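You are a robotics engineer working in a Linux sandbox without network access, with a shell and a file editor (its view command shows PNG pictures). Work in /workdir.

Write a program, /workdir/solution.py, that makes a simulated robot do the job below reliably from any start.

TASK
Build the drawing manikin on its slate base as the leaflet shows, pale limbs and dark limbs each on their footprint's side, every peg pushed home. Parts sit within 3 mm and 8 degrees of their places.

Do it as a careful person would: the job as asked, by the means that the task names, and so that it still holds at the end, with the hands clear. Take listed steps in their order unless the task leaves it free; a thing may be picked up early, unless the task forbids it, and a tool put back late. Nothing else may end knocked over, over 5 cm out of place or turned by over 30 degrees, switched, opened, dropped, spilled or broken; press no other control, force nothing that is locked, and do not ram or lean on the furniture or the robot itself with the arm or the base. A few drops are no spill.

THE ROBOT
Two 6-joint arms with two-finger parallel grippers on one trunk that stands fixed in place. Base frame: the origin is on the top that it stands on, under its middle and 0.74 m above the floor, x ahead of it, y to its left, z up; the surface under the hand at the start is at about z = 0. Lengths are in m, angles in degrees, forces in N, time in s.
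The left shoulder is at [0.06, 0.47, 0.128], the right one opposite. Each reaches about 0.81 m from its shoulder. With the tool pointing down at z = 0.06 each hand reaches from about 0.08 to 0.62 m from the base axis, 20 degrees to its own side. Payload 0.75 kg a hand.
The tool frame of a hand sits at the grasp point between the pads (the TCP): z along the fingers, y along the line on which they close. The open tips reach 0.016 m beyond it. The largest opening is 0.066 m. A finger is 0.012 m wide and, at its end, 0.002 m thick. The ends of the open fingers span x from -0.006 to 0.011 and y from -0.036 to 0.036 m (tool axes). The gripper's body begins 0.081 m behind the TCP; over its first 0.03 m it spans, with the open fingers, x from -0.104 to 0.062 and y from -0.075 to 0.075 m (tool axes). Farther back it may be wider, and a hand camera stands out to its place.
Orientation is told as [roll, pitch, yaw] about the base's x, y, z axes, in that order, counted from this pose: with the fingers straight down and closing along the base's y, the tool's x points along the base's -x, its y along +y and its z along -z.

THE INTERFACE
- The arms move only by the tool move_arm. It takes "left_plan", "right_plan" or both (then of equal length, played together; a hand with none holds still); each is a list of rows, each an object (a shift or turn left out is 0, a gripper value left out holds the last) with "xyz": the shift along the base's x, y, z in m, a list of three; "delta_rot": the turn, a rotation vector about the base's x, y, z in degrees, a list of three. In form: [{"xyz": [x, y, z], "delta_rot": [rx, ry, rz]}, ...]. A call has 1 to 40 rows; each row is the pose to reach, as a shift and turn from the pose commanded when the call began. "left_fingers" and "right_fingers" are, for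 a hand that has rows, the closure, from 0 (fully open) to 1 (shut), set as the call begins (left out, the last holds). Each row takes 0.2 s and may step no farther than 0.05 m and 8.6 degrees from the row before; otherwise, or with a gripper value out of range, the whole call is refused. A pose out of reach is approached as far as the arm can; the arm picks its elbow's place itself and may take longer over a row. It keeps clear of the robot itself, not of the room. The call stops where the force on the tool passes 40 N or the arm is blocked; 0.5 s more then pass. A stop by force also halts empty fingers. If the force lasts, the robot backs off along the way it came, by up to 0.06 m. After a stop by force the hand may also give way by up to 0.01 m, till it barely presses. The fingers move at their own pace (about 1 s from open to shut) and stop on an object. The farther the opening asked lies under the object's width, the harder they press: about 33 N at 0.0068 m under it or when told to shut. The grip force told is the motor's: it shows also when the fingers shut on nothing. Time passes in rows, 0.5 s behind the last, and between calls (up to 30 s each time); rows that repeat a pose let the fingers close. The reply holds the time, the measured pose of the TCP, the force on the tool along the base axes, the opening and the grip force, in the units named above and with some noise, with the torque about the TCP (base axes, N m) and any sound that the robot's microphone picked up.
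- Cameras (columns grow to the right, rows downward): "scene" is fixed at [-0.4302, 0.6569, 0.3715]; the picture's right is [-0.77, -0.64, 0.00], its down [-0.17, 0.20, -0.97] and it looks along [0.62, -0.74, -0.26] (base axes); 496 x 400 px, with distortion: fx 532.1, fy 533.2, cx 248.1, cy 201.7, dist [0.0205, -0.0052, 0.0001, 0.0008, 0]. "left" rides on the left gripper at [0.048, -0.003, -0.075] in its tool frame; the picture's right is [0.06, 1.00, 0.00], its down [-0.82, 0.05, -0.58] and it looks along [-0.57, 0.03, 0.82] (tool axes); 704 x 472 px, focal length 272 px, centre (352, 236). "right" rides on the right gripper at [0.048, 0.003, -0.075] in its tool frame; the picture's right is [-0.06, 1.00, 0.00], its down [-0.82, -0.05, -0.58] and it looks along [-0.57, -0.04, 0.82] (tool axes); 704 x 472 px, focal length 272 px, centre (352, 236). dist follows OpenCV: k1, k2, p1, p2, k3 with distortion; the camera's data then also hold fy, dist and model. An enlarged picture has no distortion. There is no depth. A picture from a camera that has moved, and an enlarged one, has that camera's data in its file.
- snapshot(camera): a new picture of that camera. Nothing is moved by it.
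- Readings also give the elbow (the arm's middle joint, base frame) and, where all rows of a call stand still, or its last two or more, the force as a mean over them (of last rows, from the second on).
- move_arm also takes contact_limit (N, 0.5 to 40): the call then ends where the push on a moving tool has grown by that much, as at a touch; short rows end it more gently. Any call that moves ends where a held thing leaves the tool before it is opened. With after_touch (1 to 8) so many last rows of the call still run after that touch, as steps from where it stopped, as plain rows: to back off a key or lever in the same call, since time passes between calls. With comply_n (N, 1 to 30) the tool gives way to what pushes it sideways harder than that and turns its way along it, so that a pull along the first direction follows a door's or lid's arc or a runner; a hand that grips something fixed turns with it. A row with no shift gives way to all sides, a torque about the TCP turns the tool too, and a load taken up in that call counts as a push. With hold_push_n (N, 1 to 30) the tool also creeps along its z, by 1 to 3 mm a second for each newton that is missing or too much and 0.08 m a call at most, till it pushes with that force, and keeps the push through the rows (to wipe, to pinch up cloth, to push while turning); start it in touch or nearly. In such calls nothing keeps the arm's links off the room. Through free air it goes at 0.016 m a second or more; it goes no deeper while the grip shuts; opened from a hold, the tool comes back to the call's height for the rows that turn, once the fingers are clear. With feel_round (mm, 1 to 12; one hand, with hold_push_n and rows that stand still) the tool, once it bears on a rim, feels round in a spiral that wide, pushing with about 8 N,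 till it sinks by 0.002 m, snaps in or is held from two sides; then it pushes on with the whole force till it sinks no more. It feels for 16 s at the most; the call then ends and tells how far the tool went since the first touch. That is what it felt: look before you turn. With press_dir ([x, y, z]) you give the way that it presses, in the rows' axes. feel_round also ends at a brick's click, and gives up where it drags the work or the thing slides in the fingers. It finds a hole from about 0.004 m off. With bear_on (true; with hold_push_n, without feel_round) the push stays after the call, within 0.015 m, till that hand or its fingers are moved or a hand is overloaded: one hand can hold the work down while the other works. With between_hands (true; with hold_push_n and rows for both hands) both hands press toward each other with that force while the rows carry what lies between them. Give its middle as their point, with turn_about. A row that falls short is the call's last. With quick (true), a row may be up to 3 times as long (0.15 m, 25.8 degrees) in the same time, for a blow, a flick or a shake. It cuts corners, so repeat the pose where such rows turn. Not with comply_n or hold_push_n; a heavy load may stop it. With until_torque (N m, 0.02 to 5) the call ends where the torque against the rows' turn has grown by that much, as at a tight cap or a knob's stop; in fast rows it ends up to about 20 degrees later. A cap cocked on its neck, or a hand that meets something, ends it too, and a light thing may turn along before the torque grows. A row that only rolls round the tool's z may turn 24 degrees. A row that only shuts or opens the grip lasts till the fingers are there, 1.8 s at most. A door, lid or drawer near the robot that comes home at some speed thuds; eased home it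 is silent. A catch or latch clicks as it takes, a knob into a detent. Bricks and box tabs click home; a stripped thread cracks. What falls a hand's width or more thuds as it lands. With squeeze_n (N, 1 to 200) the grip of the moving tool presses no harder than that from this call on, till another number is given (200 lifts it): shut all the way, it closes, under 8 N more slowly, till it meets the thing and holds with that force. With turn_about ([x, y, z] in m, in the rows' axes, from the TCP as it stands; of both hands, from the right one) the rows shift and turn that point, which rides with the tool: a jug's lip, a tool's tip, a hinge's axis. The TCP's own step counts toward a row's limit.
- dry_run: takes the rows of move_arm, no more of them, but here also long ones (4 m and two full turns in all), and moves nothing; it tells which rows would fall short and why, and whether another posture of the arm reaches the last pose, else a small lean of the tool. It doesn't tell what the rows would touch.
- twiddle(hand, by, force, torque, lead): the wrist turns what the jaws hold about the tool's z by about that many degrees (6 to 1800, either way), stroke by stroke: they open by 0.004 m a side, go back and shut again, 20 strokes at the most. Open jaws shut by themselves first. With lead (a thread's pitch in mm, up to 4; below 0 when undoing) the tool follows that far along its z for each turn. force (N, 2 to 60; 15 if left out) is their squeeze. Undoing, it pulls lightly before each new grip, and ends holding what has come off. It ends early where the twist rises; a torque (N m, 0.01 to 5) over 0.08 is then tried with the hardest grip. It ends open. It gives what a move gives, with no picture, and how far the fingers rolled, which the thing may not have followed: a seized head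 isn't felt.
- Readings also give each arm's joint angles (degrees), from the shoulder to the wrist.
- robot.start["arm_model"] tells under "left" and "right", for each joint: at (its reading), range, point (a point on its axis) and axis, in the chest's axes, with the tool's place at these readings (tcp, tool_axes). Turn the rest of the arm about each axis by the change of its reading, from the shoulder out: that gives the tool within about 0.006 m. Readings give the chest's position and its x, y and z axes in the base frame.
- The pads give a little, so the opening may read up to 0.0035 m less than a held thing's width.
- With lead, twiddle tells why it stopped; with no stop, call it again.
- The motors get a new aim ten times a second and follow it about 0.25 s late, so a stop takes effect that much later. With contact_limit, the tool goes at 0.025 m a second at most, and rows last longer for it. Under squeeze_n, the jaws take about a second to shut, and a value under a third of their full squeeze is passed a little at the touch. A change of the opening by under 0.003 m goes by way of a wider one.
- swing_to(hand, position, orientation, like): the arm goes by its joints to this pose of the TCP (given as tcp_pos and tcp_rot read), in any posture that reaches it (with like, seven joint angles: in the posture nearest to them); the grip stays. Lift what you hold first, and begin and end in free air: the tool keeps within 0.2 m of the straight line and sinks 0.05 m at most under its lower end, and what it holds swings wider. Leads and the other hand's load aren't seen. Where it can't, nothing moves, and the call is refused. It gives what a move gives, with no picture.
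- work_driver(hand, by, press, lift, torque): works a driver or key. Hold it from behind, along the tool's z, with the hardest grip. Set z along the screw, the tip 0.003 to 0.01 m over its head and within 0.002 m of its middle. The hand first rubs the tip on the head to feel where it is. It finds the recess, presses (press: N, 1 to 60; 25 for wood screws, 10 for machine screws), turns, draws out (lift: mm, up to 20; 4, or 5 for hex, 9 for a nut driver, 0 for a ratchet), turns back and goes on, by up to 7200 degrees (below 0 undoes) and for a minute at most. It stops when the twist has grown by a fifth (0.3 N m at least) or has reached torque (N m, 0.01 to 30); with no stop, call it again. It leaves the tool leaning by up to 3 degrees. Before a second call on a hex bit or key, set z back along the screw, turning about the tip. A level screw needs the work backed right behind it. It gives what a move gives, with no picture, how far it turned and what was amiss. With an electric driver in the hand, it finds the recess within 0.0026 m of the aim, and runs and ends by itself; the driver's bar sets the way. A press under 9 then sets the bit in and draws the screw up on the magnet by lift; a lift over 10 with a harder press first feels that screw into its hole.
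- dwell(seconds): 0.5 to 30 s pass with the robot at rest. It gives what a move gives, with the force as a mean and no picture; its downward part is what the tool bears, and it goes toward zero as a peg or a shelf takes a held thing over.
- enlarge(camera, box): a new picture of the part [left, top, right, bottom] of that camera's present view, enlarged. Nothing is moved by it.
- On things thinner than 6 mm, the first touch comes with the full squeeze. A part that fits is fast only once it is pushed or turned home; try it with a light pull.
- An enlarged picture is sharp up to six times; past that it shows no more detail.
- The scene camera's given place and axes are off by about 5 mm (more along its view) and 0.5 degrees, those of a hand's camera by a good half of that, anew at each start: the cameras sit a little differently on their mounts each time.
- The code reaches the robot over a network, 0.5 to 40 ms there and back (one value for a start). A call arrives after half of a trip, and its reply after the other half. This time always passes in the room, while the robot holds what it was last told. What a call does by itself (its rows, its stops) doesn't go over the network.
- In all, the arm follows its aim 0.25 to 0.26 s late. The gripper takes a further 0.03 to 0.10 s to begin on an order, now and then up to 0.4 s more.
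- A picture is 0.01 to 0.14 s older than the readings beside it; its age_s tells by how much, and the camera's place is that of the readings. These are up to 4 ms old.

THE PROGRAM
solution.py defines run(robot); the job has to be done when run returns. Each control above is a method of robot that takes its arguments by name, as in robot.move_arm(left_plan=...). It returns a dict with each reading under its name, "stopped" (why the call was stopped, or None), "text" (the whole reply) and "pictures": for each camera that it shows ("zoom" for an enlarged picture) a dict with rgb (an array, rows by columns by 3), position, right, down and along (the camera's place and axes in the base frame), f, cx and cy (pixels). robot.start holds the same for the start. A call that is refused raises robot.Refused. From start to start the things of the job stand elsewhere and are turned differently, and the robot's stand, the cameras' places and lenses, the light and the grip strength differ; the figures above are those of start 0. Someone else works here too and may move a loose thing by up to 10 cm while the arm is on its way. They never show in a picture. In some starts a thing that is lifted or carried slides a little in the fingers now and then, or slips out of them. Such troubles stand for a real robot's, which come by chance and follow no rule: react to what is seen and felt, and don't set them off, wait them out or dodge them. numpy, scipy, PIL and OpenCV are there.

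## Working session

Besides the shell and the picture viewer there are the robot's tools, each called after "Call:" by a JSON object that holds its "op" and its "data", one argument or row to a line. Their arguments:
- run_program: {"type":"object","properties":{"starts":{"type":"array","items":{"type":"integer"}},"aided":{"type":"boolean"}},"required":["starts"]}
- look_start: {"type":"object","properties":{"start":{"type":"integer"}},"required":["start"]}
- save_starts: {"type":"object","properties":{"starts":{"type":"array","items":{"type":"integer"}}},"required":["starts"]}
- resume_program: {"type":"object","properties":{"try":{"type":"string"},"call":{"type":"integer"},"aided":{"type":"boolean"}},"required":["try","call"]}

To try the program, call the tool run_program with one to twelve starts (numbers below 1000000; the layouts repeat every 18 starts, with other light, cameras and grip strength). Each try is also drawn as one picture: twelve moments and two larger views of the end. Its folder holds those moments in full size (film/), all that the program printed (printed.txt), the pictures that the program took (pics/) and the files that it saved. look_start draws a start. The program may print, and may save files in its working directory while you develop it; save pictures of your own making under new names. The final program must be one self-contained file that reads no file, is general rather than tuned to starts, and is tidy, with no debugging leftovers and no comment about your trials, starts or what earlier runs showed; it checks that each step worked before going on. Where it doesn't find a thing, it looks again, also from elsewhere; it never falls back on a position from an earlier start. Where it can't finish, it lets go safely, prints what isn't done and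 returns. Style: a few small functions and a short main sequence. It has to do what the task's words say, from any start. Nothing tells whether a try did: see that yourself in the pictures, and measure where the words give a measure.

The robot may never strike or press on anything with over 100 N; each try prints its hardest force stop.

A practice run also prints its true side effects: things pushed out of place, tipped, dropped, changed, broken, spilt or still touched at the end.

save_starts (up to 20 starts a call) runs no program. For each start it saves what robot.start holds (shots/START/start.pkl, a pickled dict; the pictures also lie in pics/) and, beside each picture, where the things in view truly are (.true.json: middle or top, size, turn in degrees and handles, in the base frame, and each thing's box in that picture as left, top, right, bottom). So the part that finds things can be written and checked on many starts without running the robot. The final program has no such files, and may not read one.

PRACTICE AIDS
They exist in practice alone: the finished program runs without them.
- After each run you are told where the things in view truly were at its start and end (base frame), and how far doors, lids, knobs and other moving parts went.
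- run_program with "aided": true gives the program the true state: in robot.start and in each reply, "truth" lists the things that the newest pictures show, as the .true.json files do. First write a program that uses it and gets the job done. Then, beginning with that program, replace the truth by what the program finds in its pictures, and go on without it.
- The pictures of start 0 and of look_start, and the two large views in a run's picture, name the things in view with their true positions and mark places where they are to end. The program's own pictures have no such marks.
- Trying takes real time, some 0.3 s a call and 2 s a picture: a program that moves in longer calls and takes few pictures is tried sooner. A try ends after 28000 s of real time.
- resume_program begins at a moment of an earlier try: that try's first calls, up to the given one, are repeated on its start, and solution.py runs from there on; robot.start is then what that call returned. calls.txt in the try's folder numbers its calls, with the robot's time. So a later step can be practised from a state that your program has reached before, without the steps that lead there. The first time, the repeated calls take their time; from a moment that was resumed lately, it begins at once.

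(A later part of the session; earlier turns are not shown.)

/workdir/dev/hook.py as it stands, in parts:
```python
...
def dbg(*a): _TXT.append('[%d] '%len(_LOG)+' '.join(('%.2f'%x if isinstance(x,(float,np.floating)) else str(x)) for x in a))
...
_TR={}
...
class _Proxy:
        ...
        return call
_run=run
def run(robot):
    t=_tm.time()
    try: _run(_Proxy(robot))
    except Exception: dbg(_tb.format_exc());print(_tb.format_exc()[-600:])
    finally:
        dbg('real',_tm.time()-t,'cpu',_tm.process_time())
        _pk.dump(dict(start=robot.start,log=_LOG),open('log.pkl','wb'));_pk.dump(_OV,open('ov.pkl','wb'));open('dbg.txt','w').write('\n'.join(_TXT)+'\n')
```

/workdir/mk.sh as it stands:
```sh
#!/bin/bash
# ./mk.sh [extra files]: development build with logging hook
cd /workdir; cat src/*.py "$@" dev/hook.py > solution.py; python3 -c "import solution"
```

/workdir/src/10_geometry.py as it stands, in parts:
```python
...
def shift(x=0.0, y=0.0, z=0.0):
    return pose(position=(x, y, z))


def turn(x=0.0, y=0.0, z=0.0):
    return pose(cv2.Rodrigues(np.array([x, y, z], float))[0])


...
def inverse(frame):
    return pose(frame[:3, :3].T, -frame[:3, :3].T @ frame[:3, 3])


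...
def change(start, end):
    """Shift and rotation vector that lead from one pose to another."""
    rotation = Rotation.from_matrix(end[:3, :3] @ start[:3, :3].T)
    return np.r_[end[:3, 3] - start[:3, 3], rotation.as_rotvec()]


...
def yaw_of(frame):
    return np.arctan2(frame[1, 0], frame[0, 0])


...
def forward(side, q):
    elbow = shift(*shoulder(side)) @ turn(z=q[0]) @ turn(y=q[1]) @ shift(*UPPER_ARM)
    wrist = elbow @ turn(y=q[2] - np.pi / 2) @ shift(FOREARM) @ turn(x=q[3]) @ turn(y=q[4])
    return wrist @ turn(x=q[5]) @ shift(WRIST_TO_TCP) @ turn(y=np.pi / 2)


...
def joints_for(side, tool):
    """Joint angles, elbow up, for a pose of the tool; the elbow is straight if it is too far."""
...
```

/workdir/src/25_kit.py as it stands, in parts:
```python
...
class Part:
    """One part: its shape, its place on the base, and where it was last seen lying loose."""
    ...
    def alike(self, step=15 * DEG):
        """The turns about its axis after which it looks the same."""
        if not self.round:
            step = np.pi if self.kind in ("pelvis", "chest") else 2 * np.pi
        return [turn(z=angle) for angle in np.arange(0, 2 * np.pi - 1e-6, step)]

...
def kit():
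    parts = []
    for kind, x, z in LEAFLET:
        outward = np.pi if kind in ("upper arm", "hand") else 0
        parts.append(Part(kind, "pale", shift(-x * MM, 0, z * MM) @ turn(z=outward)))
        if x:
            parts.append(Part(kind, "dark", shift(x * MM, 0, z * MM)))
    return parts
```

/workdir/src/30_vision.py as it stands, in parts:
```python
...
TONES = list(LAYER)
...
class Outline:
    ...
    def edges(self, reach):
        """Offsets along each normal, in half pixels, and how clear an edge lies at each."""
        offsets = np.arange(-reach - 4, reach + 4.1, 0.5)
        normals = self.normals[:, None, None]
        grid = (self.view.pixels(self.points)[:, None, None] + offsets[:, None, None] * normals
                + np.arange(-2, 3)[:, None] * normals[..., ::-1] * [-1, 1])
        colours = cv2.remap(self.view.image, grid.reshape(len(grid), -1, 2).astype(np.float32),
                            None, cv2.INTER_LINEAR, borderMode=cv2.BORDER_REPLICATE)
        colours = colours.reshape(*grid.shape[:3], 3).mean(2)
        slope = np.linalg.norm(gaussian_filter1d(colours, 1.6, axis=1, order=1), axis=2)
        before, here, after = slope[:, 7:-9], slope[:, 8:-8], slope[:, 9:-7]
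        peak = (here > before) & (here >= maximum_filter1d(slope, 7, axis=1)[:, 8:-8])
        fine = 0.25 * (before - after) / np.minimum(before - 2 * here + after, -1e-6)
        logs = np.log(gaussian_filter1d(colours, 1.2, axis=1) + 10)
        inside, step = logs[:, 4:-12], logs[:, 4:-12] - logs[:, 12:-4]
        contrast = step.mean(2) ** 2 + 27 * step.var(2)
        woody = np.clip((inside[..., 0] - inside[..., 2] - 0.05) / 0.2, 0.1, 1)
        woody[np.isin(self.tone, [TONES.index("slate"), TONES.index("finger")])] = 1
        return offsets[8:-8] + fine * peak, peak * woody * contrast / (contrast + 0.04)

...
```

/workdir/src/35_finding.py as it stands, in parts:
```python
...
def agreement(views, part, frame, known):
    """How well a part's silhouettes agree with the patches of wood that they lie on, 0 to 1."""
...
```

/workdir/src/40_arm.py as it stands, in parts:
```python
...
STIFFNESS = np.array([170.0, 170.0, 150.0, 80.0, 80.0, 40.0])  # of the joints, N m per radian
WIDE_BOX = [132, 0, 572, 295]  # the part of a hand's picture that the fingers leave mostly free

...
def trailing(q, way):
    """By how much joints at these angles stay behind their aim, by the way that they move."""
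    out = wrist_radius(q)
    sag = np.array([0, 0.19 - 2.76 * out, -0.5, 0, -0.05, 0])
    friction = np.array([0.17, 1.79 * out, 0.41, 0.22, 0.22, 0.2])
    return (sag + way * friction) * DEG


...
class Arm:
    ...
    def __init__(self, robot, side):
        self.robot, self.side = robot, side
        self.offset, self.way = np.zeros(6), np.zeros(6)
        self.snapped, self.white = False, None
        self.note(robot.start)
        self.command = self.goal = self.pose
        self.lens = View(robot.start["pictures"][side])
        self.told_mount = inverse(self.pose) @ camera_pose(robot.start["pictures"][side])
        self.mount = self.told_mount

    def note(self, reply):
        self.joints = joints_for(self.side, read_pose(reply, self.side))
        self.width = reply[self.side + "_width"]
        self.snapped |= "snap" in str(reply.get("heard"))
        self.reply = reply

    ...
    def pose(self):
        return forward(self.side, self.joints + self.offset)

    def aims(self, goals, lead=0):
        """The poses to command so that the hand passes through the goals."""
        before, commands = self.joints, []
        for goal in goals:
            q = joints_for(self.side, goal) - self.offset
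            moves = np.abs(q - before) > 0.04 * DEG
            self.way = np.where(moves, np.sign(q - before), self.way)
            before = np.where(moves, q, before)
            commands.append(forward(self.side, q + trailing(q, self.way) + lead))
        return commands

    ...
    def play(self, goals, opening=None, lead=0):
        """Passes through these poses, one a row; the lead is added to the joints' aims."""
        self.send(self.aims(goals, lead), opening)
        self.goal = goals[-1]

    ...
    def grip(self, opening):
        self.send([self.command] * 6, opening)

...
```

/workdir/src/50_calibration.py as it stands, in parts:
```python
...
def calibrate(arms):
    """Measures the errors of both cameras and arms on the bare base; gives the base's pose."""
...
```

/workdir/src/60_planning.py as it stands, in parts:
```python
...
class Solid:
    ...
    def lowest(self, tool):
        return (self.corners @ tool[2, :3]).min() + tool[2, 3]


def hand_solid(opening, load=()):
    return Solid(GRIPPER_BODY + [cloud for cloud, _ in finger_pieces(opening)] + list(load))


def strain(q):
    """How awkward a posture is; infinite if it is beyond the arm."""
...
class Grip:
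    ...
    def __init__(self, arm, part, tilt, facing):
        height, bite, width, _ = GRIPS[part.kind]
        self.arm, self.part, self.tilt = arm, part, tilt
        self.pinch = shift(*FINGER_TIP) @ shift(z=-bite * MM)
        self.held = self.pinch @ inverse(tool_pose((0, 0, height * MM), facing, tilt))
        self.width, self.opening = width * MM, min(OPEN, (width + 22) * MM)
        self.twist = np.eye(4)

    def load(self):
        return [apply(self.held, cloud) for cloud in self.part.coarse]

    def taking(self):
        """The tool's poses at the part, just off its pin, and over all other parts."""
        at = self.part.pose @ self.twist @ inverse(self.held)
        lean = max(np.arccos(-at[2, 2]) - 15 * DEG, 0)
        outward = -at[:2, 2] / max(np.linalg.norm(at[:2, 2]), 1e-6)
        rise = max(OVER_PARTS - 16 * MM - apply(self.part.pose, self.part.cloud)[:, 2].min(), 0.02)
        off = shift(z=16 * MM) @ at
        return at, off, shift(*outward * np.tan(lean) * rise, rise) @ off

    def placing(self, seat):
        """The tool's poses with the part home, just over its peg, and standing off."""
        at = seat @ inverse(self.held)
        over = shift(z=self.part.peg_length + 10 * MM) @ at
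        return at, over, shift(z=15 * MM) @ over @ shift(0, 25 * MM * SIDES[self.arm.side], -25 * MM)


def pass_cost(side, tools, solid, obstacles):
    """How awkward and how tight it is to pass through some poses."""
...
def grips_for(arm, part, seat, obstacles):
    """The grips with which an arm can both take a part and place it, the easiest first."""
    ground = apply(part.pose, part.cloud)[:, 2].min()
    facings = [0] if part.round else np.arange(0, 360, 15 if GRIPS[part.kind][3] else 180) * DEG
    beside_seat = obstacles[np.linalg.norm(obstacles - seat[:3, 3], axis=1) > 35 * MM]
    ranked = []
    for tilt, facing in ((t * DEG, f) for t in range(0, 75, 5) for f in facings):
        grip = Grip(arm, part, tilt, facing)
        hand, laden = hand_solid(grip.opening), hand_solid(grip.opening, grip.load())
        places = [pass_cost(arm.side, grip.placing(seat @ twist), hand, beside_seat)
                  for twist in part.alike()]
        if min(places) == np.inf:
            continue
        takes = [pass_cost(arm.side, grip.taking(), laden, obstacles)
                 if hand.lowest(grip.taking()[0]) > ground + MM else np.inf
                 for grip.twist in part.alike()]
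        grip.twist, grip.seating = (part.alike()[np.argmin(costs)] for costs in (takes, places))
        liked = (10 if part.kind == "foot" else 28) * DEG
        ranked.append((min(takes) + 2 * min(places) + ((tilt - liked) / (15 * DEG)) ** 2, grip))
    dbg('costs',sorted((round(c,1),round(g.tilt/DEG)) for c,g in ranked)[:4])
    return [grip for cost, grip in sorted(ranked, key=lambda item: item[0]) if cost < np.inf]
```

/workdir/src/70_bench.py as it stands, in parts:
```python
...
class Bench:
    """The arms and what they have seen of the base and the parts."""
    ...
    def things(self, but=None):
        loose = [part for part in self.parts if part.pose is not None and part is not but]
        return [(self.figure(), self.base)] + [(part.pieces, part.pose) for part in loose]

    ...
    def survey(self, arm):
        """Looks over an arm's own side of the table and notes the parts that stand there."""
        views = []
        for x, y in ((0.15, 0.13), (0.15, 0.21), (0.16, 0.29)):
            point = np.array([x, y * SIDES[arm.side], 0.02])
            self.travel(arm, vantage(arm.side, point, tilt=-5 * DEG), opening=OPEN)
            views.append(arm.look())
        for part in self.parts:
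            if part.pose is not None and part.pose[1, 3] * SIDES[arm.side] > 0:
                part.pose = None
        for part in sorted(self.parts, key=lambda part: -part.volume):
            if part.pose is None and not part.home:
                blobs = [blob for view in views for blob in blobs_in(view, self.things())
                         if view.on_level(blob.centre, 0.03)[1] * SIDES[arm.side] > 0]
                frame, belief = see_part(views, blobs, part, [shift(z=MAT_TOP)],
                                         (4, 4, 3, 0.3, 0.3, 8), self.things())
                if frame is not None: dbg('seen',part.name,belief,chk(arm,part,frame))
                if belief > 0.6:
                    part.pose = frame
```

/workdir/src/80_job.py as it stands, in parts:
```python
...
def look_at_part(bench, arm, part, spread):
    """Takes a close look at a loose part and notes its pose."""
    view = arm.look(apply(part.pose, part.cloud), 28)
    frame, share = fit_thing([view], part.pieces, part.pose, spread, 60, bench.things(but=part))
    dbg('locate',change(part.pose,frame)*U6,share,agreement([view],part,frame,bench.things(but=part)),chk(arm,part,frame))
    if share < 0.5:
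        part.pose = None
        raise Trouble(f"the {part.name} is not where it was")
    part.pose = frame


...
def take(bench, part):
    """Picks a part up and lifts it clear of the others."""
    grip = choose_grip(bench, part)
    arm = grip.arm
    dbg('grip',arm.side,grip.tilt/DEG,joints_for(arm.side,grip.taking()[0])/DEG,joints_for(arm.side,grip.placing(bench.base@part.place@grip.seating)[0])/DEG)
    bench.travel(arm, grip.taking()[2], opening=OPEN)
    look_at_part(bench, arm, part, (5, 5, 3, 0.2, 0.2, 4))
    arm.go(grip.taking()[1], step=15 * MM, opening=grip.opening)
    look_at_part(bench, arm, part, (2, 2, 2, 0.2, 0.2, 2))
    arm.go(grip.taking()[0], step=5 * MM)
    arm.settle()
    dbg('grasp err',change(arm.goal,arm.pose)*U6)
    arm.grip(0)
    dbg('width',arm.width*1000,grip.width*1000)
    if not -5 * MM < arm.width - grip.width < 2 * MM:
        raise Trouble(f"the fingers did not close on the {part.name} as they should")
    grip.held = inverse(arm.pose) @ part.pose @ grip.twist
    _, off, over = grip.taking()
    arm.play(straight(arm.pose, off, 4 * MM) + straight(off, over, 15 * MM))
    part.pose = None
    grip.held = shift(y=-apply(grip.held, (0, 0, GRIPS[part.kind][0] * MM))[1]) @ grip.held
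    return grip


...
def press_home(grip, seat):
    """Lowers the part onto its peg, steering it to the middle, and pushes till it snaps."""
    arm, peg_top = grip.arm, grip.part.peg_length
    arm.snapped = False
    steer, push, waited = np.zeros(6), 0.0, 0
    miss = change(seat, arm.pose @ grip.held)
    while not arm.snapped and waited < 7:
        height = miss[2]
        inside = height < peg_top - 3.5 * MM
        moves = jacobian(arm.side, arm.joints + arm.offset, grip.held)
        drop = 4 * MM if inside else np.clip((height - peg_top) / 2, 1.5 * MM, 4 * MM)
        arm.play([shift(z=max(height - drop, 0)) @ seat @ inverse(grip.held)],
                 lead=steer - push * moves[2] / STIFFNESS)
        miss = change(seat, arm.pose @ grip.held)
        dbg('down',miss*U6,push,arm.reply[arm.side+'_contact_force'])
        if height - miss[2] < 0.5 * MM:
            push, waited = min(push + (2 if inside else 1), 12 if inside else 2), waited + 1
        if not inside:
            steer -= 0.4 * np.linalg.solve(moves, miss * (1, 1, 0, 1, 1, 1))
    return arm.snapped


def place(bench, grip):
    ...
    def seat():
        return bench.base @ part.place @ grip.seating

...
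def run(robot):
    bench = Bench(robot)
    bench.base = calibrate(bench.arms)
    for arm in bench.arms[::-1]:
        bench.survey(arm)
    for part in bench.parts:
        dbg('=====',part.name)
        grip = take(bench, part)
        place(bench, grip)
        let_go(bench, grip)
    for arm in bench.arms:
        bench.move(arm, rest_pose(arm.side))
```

```bash
cd /workdir && python3 - <<'E'
import re
def sub(f,a,b,c=1):
    s=open(f).read();assert a in s,(f,a);open(f,'w').write(s.replace(a,b) if c==0 else s.replace(a,b,c))
sub('src/25_kit.py','''        outward = np.pi if kind in ("upper arm", "hand") else 0
        parts.append(Part(kind, "pale", shift(-x * MM, 0, z * MM) @ turn(z=outward)))
        if x:
            parts.append(Part(kind, "dark", shift(x * MM, 0, z * MM)))
''','''        for tone, side in (("pale", -1), ("dark", 1)) if x else (("pale", 0),):
            # Elbows point outward and thumbs inward.
            about = np.pi * ((kind, tone) in (("upper arm", "pale"), ("hand", "dark")))
            parts.append(Part(kind, tone, shift(side * x * MM, 0, z * MM) @ turn(z=about)))
''')
s=open('src/25_kit.py').read().rstrip('\n')+'''


def square_up(parts):
    """Parts that look alike from several sides are taken to face as the rest of their mat does."""
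    ways = [(part.pose @ inverse(part.place))[:2, 0] for part in parts if len(part.alike()) == 1]
    for part in parts if ways else ():
        facing = np.arctan2(*np.median(ways, 0)[::-1]) + np.pi / 2 * (part.kind == "chest")
        part.pose = max((part.pose @ twist for twist in part.alike(DEG)),
                        key=lambda frame: np.cos(yaw_of(frame) - facing))


'''
open('src/25_kit.py','w').write(s)
sub('src/70_bench.py','''                if belief > 0.6:
                    part.pose = frame
''','''                if belief > 0.6:
                    part.pose = frame
        square_up([part for part in self.parts
                   if part.pose is not None and part.pose[1, 3] * SIDES[arm.side] > 0])
''')
sub('src/40_arm.py','''        before, commands = self.joints, []
        for goal in goals:
            q = joints_for(self.side, goal) - self.offset
            moves = np.abs(q - before) > 0.04 * DEG
            self.way = np.where(moves, np.sign(q - before), self.way)
            before = np.where(moves, q, before)
            commands.append(forward(self.side, q + trailing(q, self.way) + lead))
''','''        behind, commands = self.joints, []
        for goal in goals:
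            q = joints_for(self.side, goal) - self.offset
            behind = np.clip(behind, q - SLACK, q + SLACK)
            commands.append(forward(self.side, q + trailing(q, (q - behind) / SLACK) + lead))
''')
sub('src/40_arm.py','self.offset, self.way = np.zeros(6), np.zeros(6)','self.offset = np.zeros(6)')
sub('src/40_arm.py','''        self.way = np.zeros(6)
''','')
sub('src/40_arm.py','WIDE_BOX =','SLACK = np.array([0.1, 0.06, 0.06, 0.15, 0.15, 0.2]) * DEG  # smaller moves are not urged fully\nWIDE_BOX =')
sub('src/60_planning.py','''        self.twist = np.eye(4)
''','')
sub('src/60_planning.py',' @ self.twist','')
sub('src/60_planning.py','[0] if part.round else np.arange(0, 360, 15','np.arange(0, 360, 10')
a=open('src/60_planning.py').read();i=a.index('        places = [pass_cost');j=a.index("    dbg('costs'")
a=a[:i]+'''        cost = 2 * pass_cost(arm.side, grip.placing(seat), hand, beside_seat)
        if cost < np.inf and hand.lowest(grip.taking()[0]) > ground + MM:
            cost += pass_cost(arm.side, grip.taking(), hand_solid(grip.opening, grip.load()), obstacles)
            liked = (10 if part.kind == "foot" else 28) * DEG
            ranked.append((cost + ((tilt - liked) / (15 * DEG)) ** 2, grip))
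'''+a[j:]
a=a.replace('''        hand, laden = hand_solid(grip.opening), hand_solid(grip.opening, grip.load())
''','''        if strain(joints_for(arm.side, grip.placing(seat)[0])) > 6:
            continue
        hand = hand_solid(grip.opening)
''').replace('(round(c,1),','(round(float(c),1),')
open('src/60_planning.py','w').write(a)
f='src/80_job.py'
sub(f,' @ grip.twist','');sub(f,' @ grip.seating','');sub(f,'@grip.seating','')
sub(f,'''    if share < 0.5:
        part.pose = None''','''    if share * agreement([view], part, frame, bench.things(but=part)) < 0.3:
        part.pose = None''')
sub(f,'''        drop = 4 * MM if inside else np.clip((height - peg_top) / 2, 1.5 * MM, 4 * MM)
        arm.play([shift(z=max(height - drop, 0)) @''','''        drop = 3 * MM if inside else np.clip((height - peg_top) / 2, 1.5 * MM, 4 * MM)
        arm.play([shift(z=height - drop) @''')
sub(f,"        dbg('=====',part.name)\n","        dbg('=====',part.name,keep(bench))\n")
sub('dev/hook.py','_run=run\n','''_STATES={}
_FIELDS=('offset','white','command','goal','mount')
def keep(bench):
    _STATES[len(_LOG)+_BASE[0]]=_pk.dumps(dict(arms=[{k:getattr(a,k) for k in _FIELDS} for a in bench.arms],parts=[{k:getattr(p,k) for k in('pose','home')} for p in bench.parts],bench={k:v for k,v in vars(bench).items() if k not in('arms','parts','robot')},truth=_TR,
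        start=_START[0]));return len(_LOG)+_BASE[0]
_BASE=[0];_START=[None]
def _slim(s): return dict({k:v for k,v in s.items() if k.startswith(('left_','right_'))},pictures={k:{a:b for a,b in v.items() if a!='rgb'} for k,v in s['pictures'].items()})
def _resume(proxy):
    global calibrate
    import base64
    S=_pk.loads(base64.b64decode(_RESUME[1]));_BASE[0]=_RESUME[0];now=proxy.start;_TR.update(S['truth'])
    proxy.start=S['start']
    for p in proxy.start['pictures'].values(): p['rgb']=np.zeros((472,704,3),'u1')
    init=Bench.__init__
    def restore(self,robot):
        init(self,robot);vars(self).update(S['bench'])
        for a,d in zip(self.arms,S['arms']): vars(a).update(d);a.note(now)
        for p,d in zip(self.parts,S['parts']): vars(p).update(d)
    Bench.__init__=restore
_run=run
''')
sub('dev/hook.py','''    try: _run(_Proxy(robot))
''','''    try:
        proxy=_Proxy(robot)
        if '_RESUME' in globals(): _resume(proxy)
        _START[0]=_slim(proxy.start);_run(proxy)
''')
sub('dev/hook.py',"_pk.dump(_OV,","_pk.dump(_STATES,open('states.pkl','wb'));_pk.dump(_OV,")
sub(f,'''    bench.base = calibrate(bench.arms)
    for arm in bench.arms[::-1]:
        bench.survey(arm)
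    for part in bench.parts:
''','''    if bench.base is None:
        bench.base = calibrate(bench.arms)
        for arm in bench.arms[::-1]:
            bench.survey(arm)
    for part in (part for part in bench.parts if not part.home):
''')
open('rs.sh','w').write('''#!/bin/bash
# ./rs.sh run call [extra]: development build that resumes from a kept state
cd /workdir; python3 -c "
import pickle,base64
print('_RESUME=(%d,%r)'%($2,base64.b64encode(pickle.load(open('runs/$1/states.pkl','rb'))[$2])))" > /tmp/resume.py; shift; shift; ./mk.sh /tmp/resume.py "$@"
''')
open('dev/sub.py','w').write('''def sub(f,a,b,c=1):
    f='/workdir/'+f;s=open(f).read();assert a in s,(f,a);open(f,'w').write(s.replace(a,b) if c==0 else s.replace(a,b,c))
def between(f,a,b,new):
    f='/workdir/'+f;s=open(f).read();i=s.index(a);j=s.index(b,i) if b else len(s);open(f,'w').write(s[:i]+new+s[j:])
''')
E
chmod +x rs.sh; ./mk.sh
```

```text
(no output)
```

Call:
{"op": "run_program", "data": {
  "starts": [9,20,25],
  "aided": true
}}

```text
start 9: the program ran to its end; ended at 359 s after 288 calls; force stops 0; side effects: doll pelvis is still touched; picture: runs/018_start9/film.png
truly, at the start (base frame, m): manikin base middle [0.154, 0.066, 0.015], turned -99.0 degrees; pale manikin upper arm middle [0.116, 0.267, 0.022], turned 90.0 degrees; pale manikin forearm middle [0.171, 0.193, 0.042], turned -90.0 degrees; pale manikin hand middle [0.061, 0.265, 0.028], turned -90.0 degrees; dark manikin upper arm middle [0.107, -0.186, 0.022], turned -93.0 degrees; dark manikin forearm middle [0.166, -0.116, 0.042], turned -93.0 degrees; dark manikin hand middle [0.052, -0.181, 0.028], turned 87.0 degrees; manikin pelvis middle [0.221, 0.333, 0.039], turned -90.0 degrees;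 pale manikin foot middle [0.051, 0.198, 0.027], turned -90.0 degrees; pale manikin shin middle [0.186, 0.258, 0.051], turned -90.0 degrees; pale manikin thigh middle [0.236, 0.198, 0.053], turned -90.0 degrees; dark manikin foot middle [0.045, -0.114, 0.027], turned -93.0 degrees; dark manikin shin middle [0.177, -0.181, 0.051], turned -93.0 degrees; dark manikin thigh middle [0.23, -0.124, 0.053], turned -93.0 degrees; manikin chest middle [0.208, -0.258, 0.045], turned -3.0 degrees; manikin neck middle [0.061, 0.338, 0.023], turned -90.0 degrees
truly, at the end (base frame, m): manikin base middle [0.154, 0.066, 0.015], turned -99.0 degrees; pale manikin upper arm middle [0.116, 0.267, 0.022], turned 90.0 degrees; pale manikin forearm middle [0.171, 0.193, 0.042], turned -90.0 degrees; pale manikin hand middle [0.061, 0.265, 0.028], turned -90.0 degrees; dark manikin upper arm middle [0.107, -0.186, 0.022], turned -93.0 degrees; dark manikin forearm middle [0.166, -0.116, 0.042], turned -93.0 degrees; dark manikin hand middle [0.052, -0.181, 0.028], turned 87.0 degrees; manikin pelvis middle [0.181, 0.071, 0.289], turned -99.0 degrees; pale manikin foot middle [0.147, 0.085, 0.04], turned -99.0 degrees; pale manikin shin middle [0.157, 0.083, 0.09], turned -85.0 degrees; pale manikin thigh middle [0.157, 0.083, 0.167], turned -94.0 degrees; dark manikin foot middle [0.142, 0.051, 0.04], turned -99.0 degrees; dark manikin shin middle [0.151, 0.049, 0.09], turned -99.0 degrees; dark manikin thigh middle [0.151, 0.049, 0.167], turned -86.0 degrees; manikin chest middle [0.208, -0.258, 0.045], turned -3.0 degrees; manikin neck middle [0.06, 0.338, 0.023], turned -90.0 degrees
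Traceback (most recent call last):
  File "solution.py", line 1326, in run
    _START[0]=_slim(proxy.start);_run(proxy)
                                 ~~~~^^^^^^^
  File "solution.py", line 1246, in run
    place(bench, grip)
    ~~~~~^^^^^^^^^^^^^
  File "solution.py", line 1217, in place
    raise Trouble(f"the {part.name} does not go home")
<run_path>.Trouble: the pelvis does not go home

start 20: the program ran to its end; ended at 262 s after 190 calls; force stops 0; side effects: doll dark thigh is still touched; picture: runs/018_start20/film.png
truly, at the start (base frame, m): manikin base middle [0.158, -0.058, 0.015], turned -89.0 degrees; pale manikin upper arm middle [0.127, 0.187, 0.022], turned 99.0 degrees; pale manikin forearm middle [0.192, 0.122, 0.042], turned -81.0 degrees; pale manikin hand middle [0.073, 0.176, 0.028], turned -81.0 degrees; dark manikin upper arm middle [0.119, -0.273, 0.022], turned -94.0 degrees; dark manikin forearm middle [0.179, -0.204, 0.042], turned -94.0 degrees; dark manikin hand middle [0.064, -0.267, 0.028], turned 86.0 degrees; manikin pelvis middle [0.22, 0.268, 0.039], turned -81.0 degrees; pale manikin foot middle [0.073, 0.109, 0.027], turned -81.0 degrees; pale manikin shin middle [0.197, 0.189, 0.051], turned -81.0 degrees; pale manikin thigh middle [0.256, 0.137, 0.053], turned -81.0 degrees; dark manikin foot middle [0.059, -0.199, 0.027], turned -94.0 degrees; dark manikin shin middle [0.189, -0.27, 0.051], turned -94.0 degrees; dark manikin thigh middle [0.244, -0.214, 0.053], turned -94.0 degrees; manikin chest middle [0.218, -0.347, 0.045], turned -4.0 degrees; manikin neck middle [0.062, 0.249, 0.023], turned -81.0 degrees
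truly, at the end (base frame, m): manikin base middle [0.158, -0.058, 0.015], turned -89.0 degrees; pale manikin upper arm middle [0.127, 0.187, 0.022], turned 99.0 degrees; pale manikin forearm middle [0.192, 0.122, 0.042], turned -81.0 degrees; pale manikin hand middle [0.073, 0.176, 0.028], turned -81.0 degrees; dark manikin upper arm middle [0.118, -0.273, 0.022], turned -95.0 degrees; dark manikin forearm middle [0.179, -0.204, 0.042], turned -94.0 degrees; dark manikin hand middle [0.064, -0.267, 0.028], turned 85.0 degrees; manikin pelvis middle [0.22, 0.268, 0.039], turned -81.0 degrees; pale manikin foot middle [0.148, -0.041, 0.04], turned -88.0 degrees; pale manikin shin middle [0.158, -0.041, 0.09], turned -92.0 degrees; pale manikin thigh middle [0.158, -0.041, 0.167], turned -89.0 degrees; dark manikin foot middle [0.149, -0.075, 0.04], turned -88.0 degrees; dark manikin shin middle [0.159, -0.075, 0.09], turned -89.0 degrees; dark manikin thigh middle [0.158, -0.075, 0.188], turned -88.0 degrees; manikin chest middle [0.218, -0.348, 0.045], turned -4.0 degrees; manikin neck middle [0.062, 0.249, 0.023], turned -81.0 degrees
Traceback (most recent call last):
  File "solution.py", line 1326, in run
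    _START[0]=_slim(proxy.start);_run(proxy)
                                 ~~~~^^^^^^^
  File "solution.py", line 1246, in run
    place(bench, grip)
    ~~~~~^^^^^^^^^^^^^
  File "solution.py", line 1210, in place
    look_at_seat(bench, grip, [first])
    ~~~~~~~~~~~~^^^^^^^^^^^^^^^^^^^^^^
  File "solution.py", line 1173, in look_at_seat
    raise Trouble(f"the {part.name} does not show in the hand")
<run_path>.Trouble: the dark thigh does not show in the hand

start 25: the program ran to its end; ended at 367 s after 291 calls; force stops 0; side effects: doll pelvis is still touched; picture: runs/018_start25/film.png
truly, at the start (base frame, m): manikin base middle [0.169, 0.004, 0.015], turned -108.0 degrees; pale manikin upper arm middle [0.123, 0.245, 0.022], turned 102.0 degrees; pale manikin hand middle [0.069, 0.232, 0.028], turned -78.0 degrees; dark manikin upper arm middle [0.122, -0.222, 0.022], turned -87.0 degrees; dark manikin forearm middle [0.173, -0.146, 0.042], turned -87.0 degrees; dark manikin hand middle [0.067, -0.224, 0.028], turned 93.0 degrees; manikin pelvis middle [0.212, 0.331, 0.039], turned -78.0 degrees; pale manikin foot middle [0.073, 0.164, 0.027], turned -78.0 degrees; pale manikin shin middle [0.193, 0.25, 0.051], turned -78.0 degrees; pale manikin thigh middle [0.254, 0.201, 0.053], turned -78.0 degrees; dark manikin foot middle [0.054, -0.157, 0.027], turned -87.0 degrees; dark manikin shin middle [0.192, -0.21, 0.051], turned -87.0 degrees; dark manikin thigh middle [0.239, -0.147, 0.053], turned -87.0 degrees; manikin chest middle [0.231, -0.283, 0.045], turned 3.0 degrees; manikin neck middle [0.055, 0.304, 0.023], turned -78.0 degrees; manikin head middle [0.071, -0.297, 0.031], turned -87.0 degrees
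truly, at the end (base frame, m): manikin base middle [0.169, 0.004, 0.015], turned -108.0 degrees; pale manikin upper arm middle [0.123, 0.245, 0.022], turned 102.0 degrees; pale manikin forearm middle [0.191, 0.183, 0.042], turned -78.0 degrees; pale manikin hand middle [0.069, 0.232, 0.028], turned -78.0 degrees; dark manikin upper arm middle [0.122, -0.222, 0.022], turned -87.0 degrees; dark manikin forearm middle [0.173, -0.146, 0.042], turned -87.0 degrees; dark manikin hand middle [0.067, -0.224, 0.028], turned 93.0 degrees; manikin pelvis middle [0.196, 0.003, 0.291], turned -108.0 degrees; pale manikin foot middle [0.165, 0.023, 0.04], turned -108.0 degrees; pale manikin shin middle [0.174, 0.02, 0.09], turned -108.0 degrees; pale manikin thigh middle [0.174, 0.02, 0.167], turned -109.0 degrees; dark manikin foot middle [0.154, -0.009, 0.04], turned -108.0 degrees; dark manikin shin middle [0.164, -0.012, 0.09], turned -109.0 degrees; dark manikin thigh middle [0.164, -0.012, 0.167], turned -109.0 degrees; manikin chest middle [0.231, -0.283, 0.045], turned 3.0 degrees; manikin neck middle [0.055, 0.303, 0.023], turned -79.0 degrees
Traceback (most recent call last):
  File "solution.py", line 1326, in run
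    _START[0]=_slim(proxy.start);_run(proxy)
                                 ~~~~^^^^^^^
  File "solution.py", line 1246, in run
    place(bench, grip)
    ~~~~~^^^^^^^^^^^^^
  File "solution.py", line 1217, in place
    raise Trouble(f"the {part.name} does not go home")
<run_path>.Trouble: the pelvis does not go home
```

```bash
cd /workdir && grep -h "=====\|TRUE" runs/018_start25/dbg.txt | cut -c1-130; awk '/===== pelvis/,0' runs/018_start25/dbg.txt | cut -c1-130 | sed -n 2,32p; tail -22 runs/018_start20/dbg.txt | head -8; cat > /tmp/x.py <<'E'
_take=take
def take(bench,part):
    if part.kind=='pelvis': part.pose=part.pose@turn(z=np.pi)
    return _take(bench,part)
E
```

```text
[49] ===== pale foot 49
[72] check [ 0.    0.55  1.18 -0.36 -0.03 -0.39] 0.92 0.65 TRUE [ 0.2  0.3 -0.2  0. ] tilt 0
[73] ===== dark foot 73
[100] check [-0.05 -0.22  0.6   0.26 -0.2   0.4 ] 0.83 0.76 TRUE [-0.  -0.3 -0.2  0. ] tilt 0
[101] ===== pale shin 101
[127] check [-0.32  1.08  0.25  0.55  0.07 -0.06] 0.81 0.90 TRUE [ 0.2 -0.2 -0.2  0. ] tilt 0
[128] ===== dark shin 128
[153] check [-0.03 -0.51  0.84  0.09 -0.17 -0.07] 0.84 0.75 TRUE [-0.2  0.2 -0.2 -1. ] tilt 0
[154] ===== pale thigh 154
[178] check [-0.04  0.34  0.57  0.01 -0.05  0.19] 0.81 0.87 TRUE [ 0.2 -0.2  0.8 -1. ] tilt 0
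[179] ===== dark thigh 179
[205] check [-0.12 -0.09 -0.56 -0.78  0.25 -0.25] 0.82 0.79 TRUE [-0.2  0.2  0.8 -1. ] tilt 0
[206] ===== pelvis 206
[206] costs [(1.5, 15), (1.6, 20), (2.0, 10), (3.1, 25)]
[206] grip left 15.00 [-31.65 -19.83 152.69 -17.78  38.02  60.05] [-72.5   16.47  70.01  -9.06  81.48  35.81]
[206] route 0.00 22.00 114.00
[207] route 0.00 22.00 114.00
[209] locate [ 0.45  0.44  2.01 -0.09 -0.05  0.21] 0.91 0.98 vs truth [ 7.2 -0.7  2.8 -0.1 -0.2 -0.3] tilt 0
[211] locate [ 0.39 -0.78 -1.45  0.09 -0.11  0.1 ] 0.87 0.99 vs truth [ 7.6 -1.5  1.3 -0.  -0.3 -0.2] tilt 0
[212] grasp err [-0.05 -0.61  0.4  -0.19  0.07 -0.05]
[213] width 34.20 35.50
[214] route 0.00 22.00 114.00
[216] figure [ 0.08  0.84  0.61  0.01 -0.18  0.08] 0.81
[216] held [ 0.   -0.02  0.12  0.32 -0.13  0.13] 0.83
[218] figure [-0.06 -0.05 -0.05 -0.01  0.05  0.15] 0.82
[218] held [ 0.05  0.04 -0.03 -0.07  0.11 -0.14] 0.86
[219] down [ 0.11  0.49 15.83 -0.03  0.08  0.08] 0.00 [6.3, -17.2, 4.9]
[220] down [ 0.77  0.21 12.94 -0.15 -0.29 -0.11] 0.00 [-0.2, -1.0, 4.6]
[221] down [-0.28 -0.17  9.62  0.19  0.11 -0.13] 0.00 [-1.6, 2.8, 0.9]
[222] down [-0.21 -0.18  6.52  0.23  0.2   0.16] 0.00 [4.5, -15.7, 2.6]
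[223] down [ 0.14 -0.04  3.65 -0.09 -0.11 -0.03] 0.00 [4.0, -15.3, 2.8]
[224] down [ 0.18 -0.96  0.16 -0.31 -0.13  0.01] 0.00 [2.1, -9.2, 10.9]
[225] down [ 0.01 -1.15  0.2  -0.75 -0.19  0.07] 0.00 [2.5, -8.3, 11.3]
[226] down [ 0.02 -0.71  0.2  -0.65 -0.22  0.07] 2.00 [-3.4, 10.6, 1.4]
[227] down [ 0.   -0.82  0.18 -0.43 -0.19 -0.06] 4.00 [-2.5, 7.3, 6.1]
[228] down [-0.41 -0.12 -0.11 -0.44  0.11  0.06] 6.00 [-1.8, 3.7, 13.5]
[229] down [-0.38 -0.57 -0.01 -0.56  0.06  0.09] 8.00 [1.8, -4.8, 24.6]
[230] down [-0.35 -0.59 -0.1  -0.59 -0.04  0.12] 10.00 [-0.2, 0.5, 22.2]
[231] down [-0.31 -0.56 -0.11 -0.53 -0.16  0.14] 12.00 [-0.3, 1.4, 25.3]
[234] figure [0.32 0.31 0.45 0.04 0.1  0.2 ] 0.79
[234] held [-0.08  0.01 -0.03  0.17  0.33 -0.01] 0.83
[236] figure [-0.21 -0.17 -0.37  0.03 -0.03  0.07] 0.81
[236] held [ 0.04 -0.01 -0.05  0.14  0.03  0.09] 0.87
[237] down [-0.22 -0.43 16.38 -0.09 -0.19 -0.21] 0.00 [3.5, -7.4, 4.5]
[185] width 26.00 27.50
[186] route 0.00 22.00 114.00
[188] figure [ 0.73 -0.65  0.84 -0.01  0.02 -0.02] 0.72
[188] held [-0.31  0.1  -0.07  2.   -0.44 -0.94] 0.52
[190] figure [-0.01 -0.05 -0.28  0.01  0.04 -0.05] 0.74
[190] held [ 0.16 -0.04 -0.47  0.   -1.23  0.19] 0.48
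[190] held [ 0.4  -0.12  0.98  0.09 -2.01  0.56] 0.47
[190] Traceback (most recent call last):
```

```bash
cd /workdir && ./rs.sh 018_start25 206 /tmp/x.py; python3 dev/ov.py 018_start20 2 1 188 190
```

```text
(no output)
```

Call:
{"op": "resume_program", "data": {
  "try": "018_start25",
  "call": 206,
  "aided": true
}}

```text
start 25: the program ran to its end; ended at 375 s after 85 calls; force stops 0; side effects: doll pelvis is still touched; picture: runs/019_start25/film.png
truly, at the start (base frame, m): manikin base middle [0.169, 0.004, 0.015], turned -108.0 degrees; pale manikin upper arm middle [0.123, 0.245, 0.022], turned 102.0 degrees; pale manikin hand middle [0.069, 0.232, 0.028], turned -78.0 degrees; dark manikin upper arm middle [0.122, -0.222, 0.022], turned -87.0 degrees; dark manikin forearm middle [0.173, -0.146, 0.042], turned -87.0 degrees; dark manikin hand middle [0.067, -0.224, 0.028], turned 93.0 degrees; manikin pelvis middle [0.212, 0.331, 0.039], turned -78.0 degrees; pale manikin foot middle [0.073, 0.164, 0.027], turned -78.0 degrees; pale manikin shin middle [0.193, 0.25, 0.051], turned -78.0 degrees; pale manikin thigh middle [0.254, 0.201, 0.053], turned -78.0 degrees; dark manikin foot middle [0.054, -0.157, 0.027], turned -87.0 degrees; dark manikin shin middle [0.192, -0.21, 0.051], turned -87.0 degrees; dark manikin thigh middle [0.239, -0.147, 0.053], turned -87.0 degrees; manikin chest middle [0.231, -0.283, 0.045], turned 3.0 degrees; manikin neck middle [0.055, 0.304, 0.023], turned -78.0 degrees; manikin head middle [0.071, -0.297, 0.031], turned -87.0 degrees
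truly, at the end (base frame, m): manikin base middle [0.169, 0.004, 0.015], turned -108.0 degrees; pale manikin upper arm middle [0.123, 0.245, 0.022], turned 102.0 degrees; pale manikin forearm middle [0.191, 0.183, 0.042], turned -78.0 degrees; pale manikin hand middle [0.069, 0.232, 0.028], turned -78.0 degrees; dark manikin upper arm middle [0.122, -0.222, 0.022], turned -87.0 degrees; dark manikin forearm middle [0.173, -0.146, 0.042], turned -87.0 degrees; dark manikin hand middle [0.067, -0.224, 0.028], turned 93.0 degrees; manikin pelvis middle [0.197, 0.005, 0.289], turned 72.0 degrees; pale manikin foot middle [0.165, 0.023, 0.04], turned -108.0 degrees; pale manikin shin middle [0.174, 0.02, 0.09], turned -108.0 degrees; pale manikin thigh middle [0.174, 0.02, 0.167], turned -109.0 degrees; dark manikin foot middle [0.154, -0.009, 0.04], turned -108.0 degrees; dark manikin shin middle [0.164, -0.012, 0.09], turned -109.0 degrees; dark manikin thigh middle [0.164, -0.012, 0.167], turned -109.0 degrees; manikin chest middle [0.231, -0.283, 0.045], turned 3.0 degrees; manikin neck middle [0.054, 0.303, 0.023], turned -78.0 degrees
Traceback (most recent call last):
  File "solution.py", line 1331, in run
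    _START[0]=_slim(proxy.start);_run(proxy)
                                 ~~~~^^^^^^^
  File "solution.py", line 1246, in run
    place(bench, grip)
    ~~~~~^^^^^^^^^^^^^
  File "solution.py", line 1217, in place
    raise Trouble(f"the {part.name} does not go home")
<run_path>.Trouble: the pelvis does not go home
```

View /tmp/a.png

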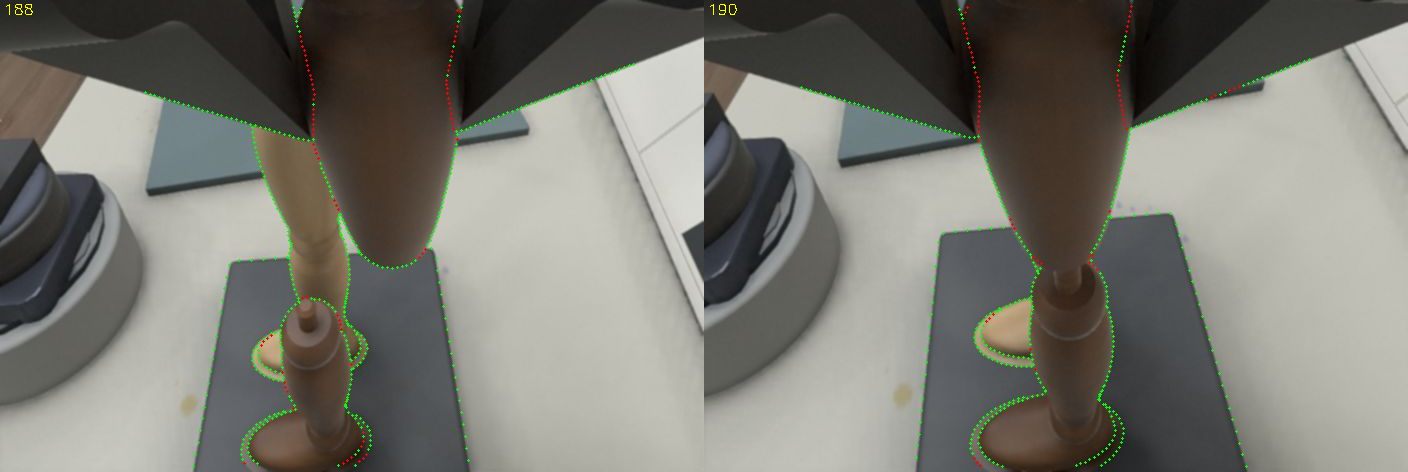

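```bash
cd /workdir && for r in 018_start25 018_start9; do grep -h -B4 -A1 "heard" runs/$r/dbg.txt | grep -v "NOTE" | python3 -c "
import sys,re
o=[]
for l in sys.stdin:
    if l.startswith('--'): print(' | '.join(o));o=[];continue
    n=re.findall(r'-?\d+\.?\d*',l);o.append('%s h%s p%s F%s'%(n[0],n[3],n[7][:2],n[-1]))
print(' | '.join(o))"; done
cat > solution.py <<'E'
def run(robot):
    side='left' if robot.start['left_grip_force']>5 else 'right'
    def tell(r):
        print(r.get('heard'),r[side+'_tcp_pos'][2],r[side+'_contact_force'][2],[(t['name'][-5:],t['foot_top_z'][0]) for t in r.get('truth',[]) if t['name'] in('manikin pelvis','dark manikin thigh','manikin base')])
    robot.snapshot(camera='scene')
    for i in range(16):
        tell(robot.move_arm(**{side+'_plan':[{'xyz':[0,0,.005]}]}))
E
```

```text
64 h7.74 p0. F3.8 | 65 h7.35 p0. F3.4 | 66 h6.86 p1. F7.4 | 67 h3.2 p2. F0.3 | 68 h0.3 p2. F13.0
92 h6.83 p1. F5.3 | 93 h5.43 p1. F4.5 | 94 h3.91 p1. F2.6 | 95 h1. p1. F7.6 | 96 h-0.09 p1. F10.6
119 h6.86 p0. F2.2 | 120 h4.04 p0. F5.3 | 121 h1.03 p0. F5.7 | 122 h0.96 p0. F9.1 | 123 h-0.15 p2. F8.3
145 h8.58 p0. F-0.2 | 146 h7.32 p0. F5.6 | 147 h6.28 p0. F-0.2 | 148 h2.86 p0. F5.1 | 149 h0.82 p0. F6.3
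170 h10.06 p0. F3.0 | 171 h8.76 p0. F1.6 | 172 h6.15 p0. F4.7 | 173 h2.04 p0. F4.9 | 174 h0.57 p0. F6.6
197 h10.15 p0. F6.0 | 198 h9.89 p0. F5.8 | 199 h6.2 p1. F5.9 | 200 h1.88 p1. F7.9 | 201 h0.87 p1. F10.1
64 h6. p0. F1.9 | 65 h4.7 p0. F5.3 | 66 h3.52 p0. F4.7 | 67 h1.2 p0. F9.1 | 68 h0.4 p0. F13.1
90 h4.7 p0. F5.0 | 91 h3.33 p0. F-3.3 | 92 h0.3 p0. F5.9 | 93 h0.2 p0. F5.4 | 94 h-0.47 p2. F6.4
115 h9.62 p0. F5.4 | 116 h9.23 p0. F7.1 | 117 h5.94 p1. F4.6 | 118 h1.61 p1. F5.5 | 119 h-0.09 p1. F11.9
143 h10.09 p2. F9.7 | 144 h10.21 p2 F9.3 | 145 h6.82 p2 F3.8 | 146 h1.36 p2 F6.5 | 147 h0.32 p2 F10.8
169 h6.71 p0. F-4.9 | 170 h4.54 p0. F3.8 | 171 h2.22 p0. F4.3 | 172 h0.54 p0. F8.3 | 173 h-0.15 p0. F9.4
194 h7.79 p0. F5.4 | 195 h7.09 p1. F0.8 | 196 h1.94 p1. F-3.2 | 197 h-0.94 p1. F3.8 | 198 h-2.01 p1. F8.0
```

Call:
{"op": "resume_program", "data": {
  "try": "018_start25",
  "call": 231,
  "aided": true
}}

```text
start 25: the program ran to its end; ended at 324 s after 17 calls; force stops 0; side effects: doll pelvis is still touched; picture: runs/020_start25/film.png
truly, at the start (base frame, m): manikin base middle [0.169, 0.004, 0.015], turned -108.0 degrees; pale manikin upper arm middle [0.123, 0.245, 0.022], turned 102.0 degrees; pale manikin hand middle [0.069, 0.232, 0.028], turned -78.0 degrees; dark manikin upper arm middle [0.122, -0.222, 0.022], turned -87.0 degrees; dark manikin forearm middle [0.173, -0.146, 0.042], turned -87.0 degrees; dark manikin hand middle [0.067, -0.224, 0.028], turned 93.0 degrees; manikin pelvis middle [0.212, 0.331, 0.039], turned -78.0 degrees; pale manikin foot middle [0.073, 0.164, 0.027], turned -78.0 degrees; pale manikin shin middle [0.193, 0.25, 0.051], turned -78.0 degrees; pale manikin thigh middle [0.254,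 0.201, 0.053], turned -78.0 degrees; dark manikin foot middle [0.054, -0.157, 0.027], turned -87.0 degrees; dark manikin shin middle [0.192, -0.21, 0.051], turned -87.0 degrees; dark manikin thigh middle [0.239, -0.147, 0.053], turned -87.0 degrees; manikin chest middle [0.231, -0.283, 0.045], turned 3.0 degrees; manikin neck middle [0.055, 0.304, 0.023], turned -78.0 degrees; manikin head middle [0.071, -0.297, 0.031], turned -87.0 degrees
truly, at the end (base frame, m): manikin base middle [0.169, 0.004, 0.015], turned -108.0 degrees; pale manikin upper arm middle [0.123, 0.245, 0.022], turned 102.0 degrees; pale manikin forearm middle [0.191, 0.183, 0.042], turned -78.0 degrees; pale manikin hand middle [0.069, 0.232, 0.028], turned -78.0 degrees; dark manikin upper arm middle [0.122, -0.222, 0.022], turned -87.0 degrees; dark manikin forearm middle [0.173, -0.146, 0.042], turned -87.0 degrees; dark manikin hand middle [0.067, -0.224, 0.028], turned 93.0 degrees; manikin pelvis middle [0.171, 0.008, 0.282], turned -108.0 degrees; pale manikin foot middle [0.165, 0.023, 0.04], turned -108.0 degrees; pale manikin shin middle [0.174, 0.02, 0.09], turned -108.0 degrees; pale manikin thigh middle [0.174, 0.02, 0.167], turned -109.0 degrees; dark manikin foot middle [0.154, -0.009, 0.04], turned -108.0 degrees; dark manikin shin middle [0.164, -0.012, 0.09], turned -109.0 degrees; dark manikin thigh middle [0.164, -0.012, 0.167], turned -109.0 degrees; manikin chest middle [0.231, -0.283, 0.045], turned 3.0 degrees; manikin neck middle [0.055, 0.303, 0.023], turned -79.0 degrees
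None 0.2215 14.1 [(' base', 0.0), ('elvis', 0.2), ('thigh', 0.122)]
None 0.2216 10.7 [(' base', 0.0), ('elvis', 0.2), ('thigh', 0.122)]
None 0.2217 8.2 [(' base', 0.0), ('elvis', 0.2), ('thigh', 0.122)]
None 0.2217 3.9 [(' base', 0.0), ('elvis', 0.2), ('thigh', 0.122)]
None 0.2219 -2.7 [(' base', 0.0), ('elvis', 0.2), ('thigh', 0.122)]
None 0.2223 -6.0 [(' base', 0.0), ('elvis', 0.2), ('thigh', 0.122)]
None 0.2264 -7.9 [(' base', 0.0), ('elvis', 0.204), ('thigh', 0.123)]
None 0.2323 -5.5 [(' base', 0.0), ('elvis', 0.21), ('thigh', 0.122)]
None 0.2374 -7.3 [(' base', 0.0), ('elvis', 0.215), ('thigh', 0.122)]
None 0.2423 -6.9 [(' base', 0.0), ('elvis', 0.22), ('thigh', 0.122)]
None 0.2469 -7.9 [(' base', 0.0), ('elvis', 0.225), ('thigh', 0.122)]
None 0.2524 -7.4 [(' base', 0.0), ('elvis', 0.23), ('thigh', 0.122)]
None 0.2581 -7.7 [(' base', 0.0), ('elvis', 0.236), ('thigh', 0.122)]
None 0.2625 -8.6 [(' base', 0.0), ('elvis', 0.24), ('thigh', 0.122)]
None 0.2676 -8.6 [(' base', 0.0), ('elvis', 0.245), ('thigh', 0.122)]
None 0.2728 -9.8 [(' base', 0.0), ('elvis', 0.25), ('thigh', 0.122)]
```

```bash
cd /workdir && cat > /tmp/t.py <<'E'
exec(open('/workdir/dev/env.py').read())
D=load('018_start9')
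for name,rng in (('pale manikin shin',range(99,124)),('dark manikin thigh',range(177,202))):
    print(name,' '.join('%d:%s/%s'%(n+1,t['foot_top_z'][0],t['yaw']) for n in rng for t in D['log'][n]['reply'].get('truth',[]) if t['name']==name))
print(D['log'][118]['reply']['text'][-200:])
E
python3 /tmp/t.py; python3 - <<'E'
exec(open('/workdir/dev/sub.py').read())
sub('src/30_vision.py','''        woody[np.isin(self.tone, [TONES.index("slate"), TONES.index("finger")])] = 1
''','''        # Dark wood is glossy: its rim looks grey, but still darker than a light ground.
        shaded = (self.tone[:, None] == TONES.index("dark")) & (step.mean(2) < 0)
        woody[shaded] = np.maximum(woody[shaded], 0.75)
        woody[np.isin(self.tone, [TONES.index("slate"), TONES.index("finger")])] = 1
''')
E
cat > /tmp/x.py <<'E'
_press=press_home
def press_home(grip,seat):
    return _press(grip,seat) or (grip.part.kind=='pelvis' and change(seat,grip.arm.pose@grip.held)[2]<.002)
E
./rs.sh 018_start25 206 /tmp/x.py
```

```text
pale manikin shin 100:0.009/-90.0 101:0.009/-90.0 102:0.009/-90.0 103:0.009/-90.0 104:0.009/-90.0 105:0.009/-90.0 106:0.009/-90.0 107:0.01/-90.0 108:0.119/-90.0 109:0.107/-85.0 110:0.107/-85.0 111:0.068/-85.0 112:0.068/-85.0 113:0.063/-85.0 114:0.06/-85.0 115:0.058/-85.0 116:0.057/-85.0 117:0.054/-85.0 118:0.05/-85.0 119:0.048/-85.0 120:0.048/-85.0 121:0.048/-85.0 122:0.048/-85.0 123:0.048/-85.0 124:0.048/-85.0
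dark manikin thigh 178:0.009/-93.0 179:0.009/-93.0 180:0.009/-93.0 181:0.009/-93.0 182:0.009/-93.0 183:0.009/-93.0 184:0.009/-93.0 185:0.009/-94.0 186:0.118/-94.0 187:0.179/-87.0 188:0.179/-87.0 189:0.143/-87.0 190:0.143/-87.0 191:0.139/-87.0 192:0.135/-87.0 193:0.132/-87.0 194:0.132/-87.0 195:0.131/-87.0 196:0.126/-86.0 197:0.123/-86.0 198:0.122/-86.0 199:0.122/-86.0 200:0.122/-86.0 201:0.122/-86.0 202:0.122/-86.0
-0.0019, -0.538, 0.4198]
left joints allow a turn about the tool's z of: [190.0, -160.0]
chest position: [0.0, -0.0, 0.1282]
chest axes: [[1.0, 0.0, 0.0], [0.0, 1.0, 0.0], [0.0, 0.0, 1.0]]
heard: snap
```

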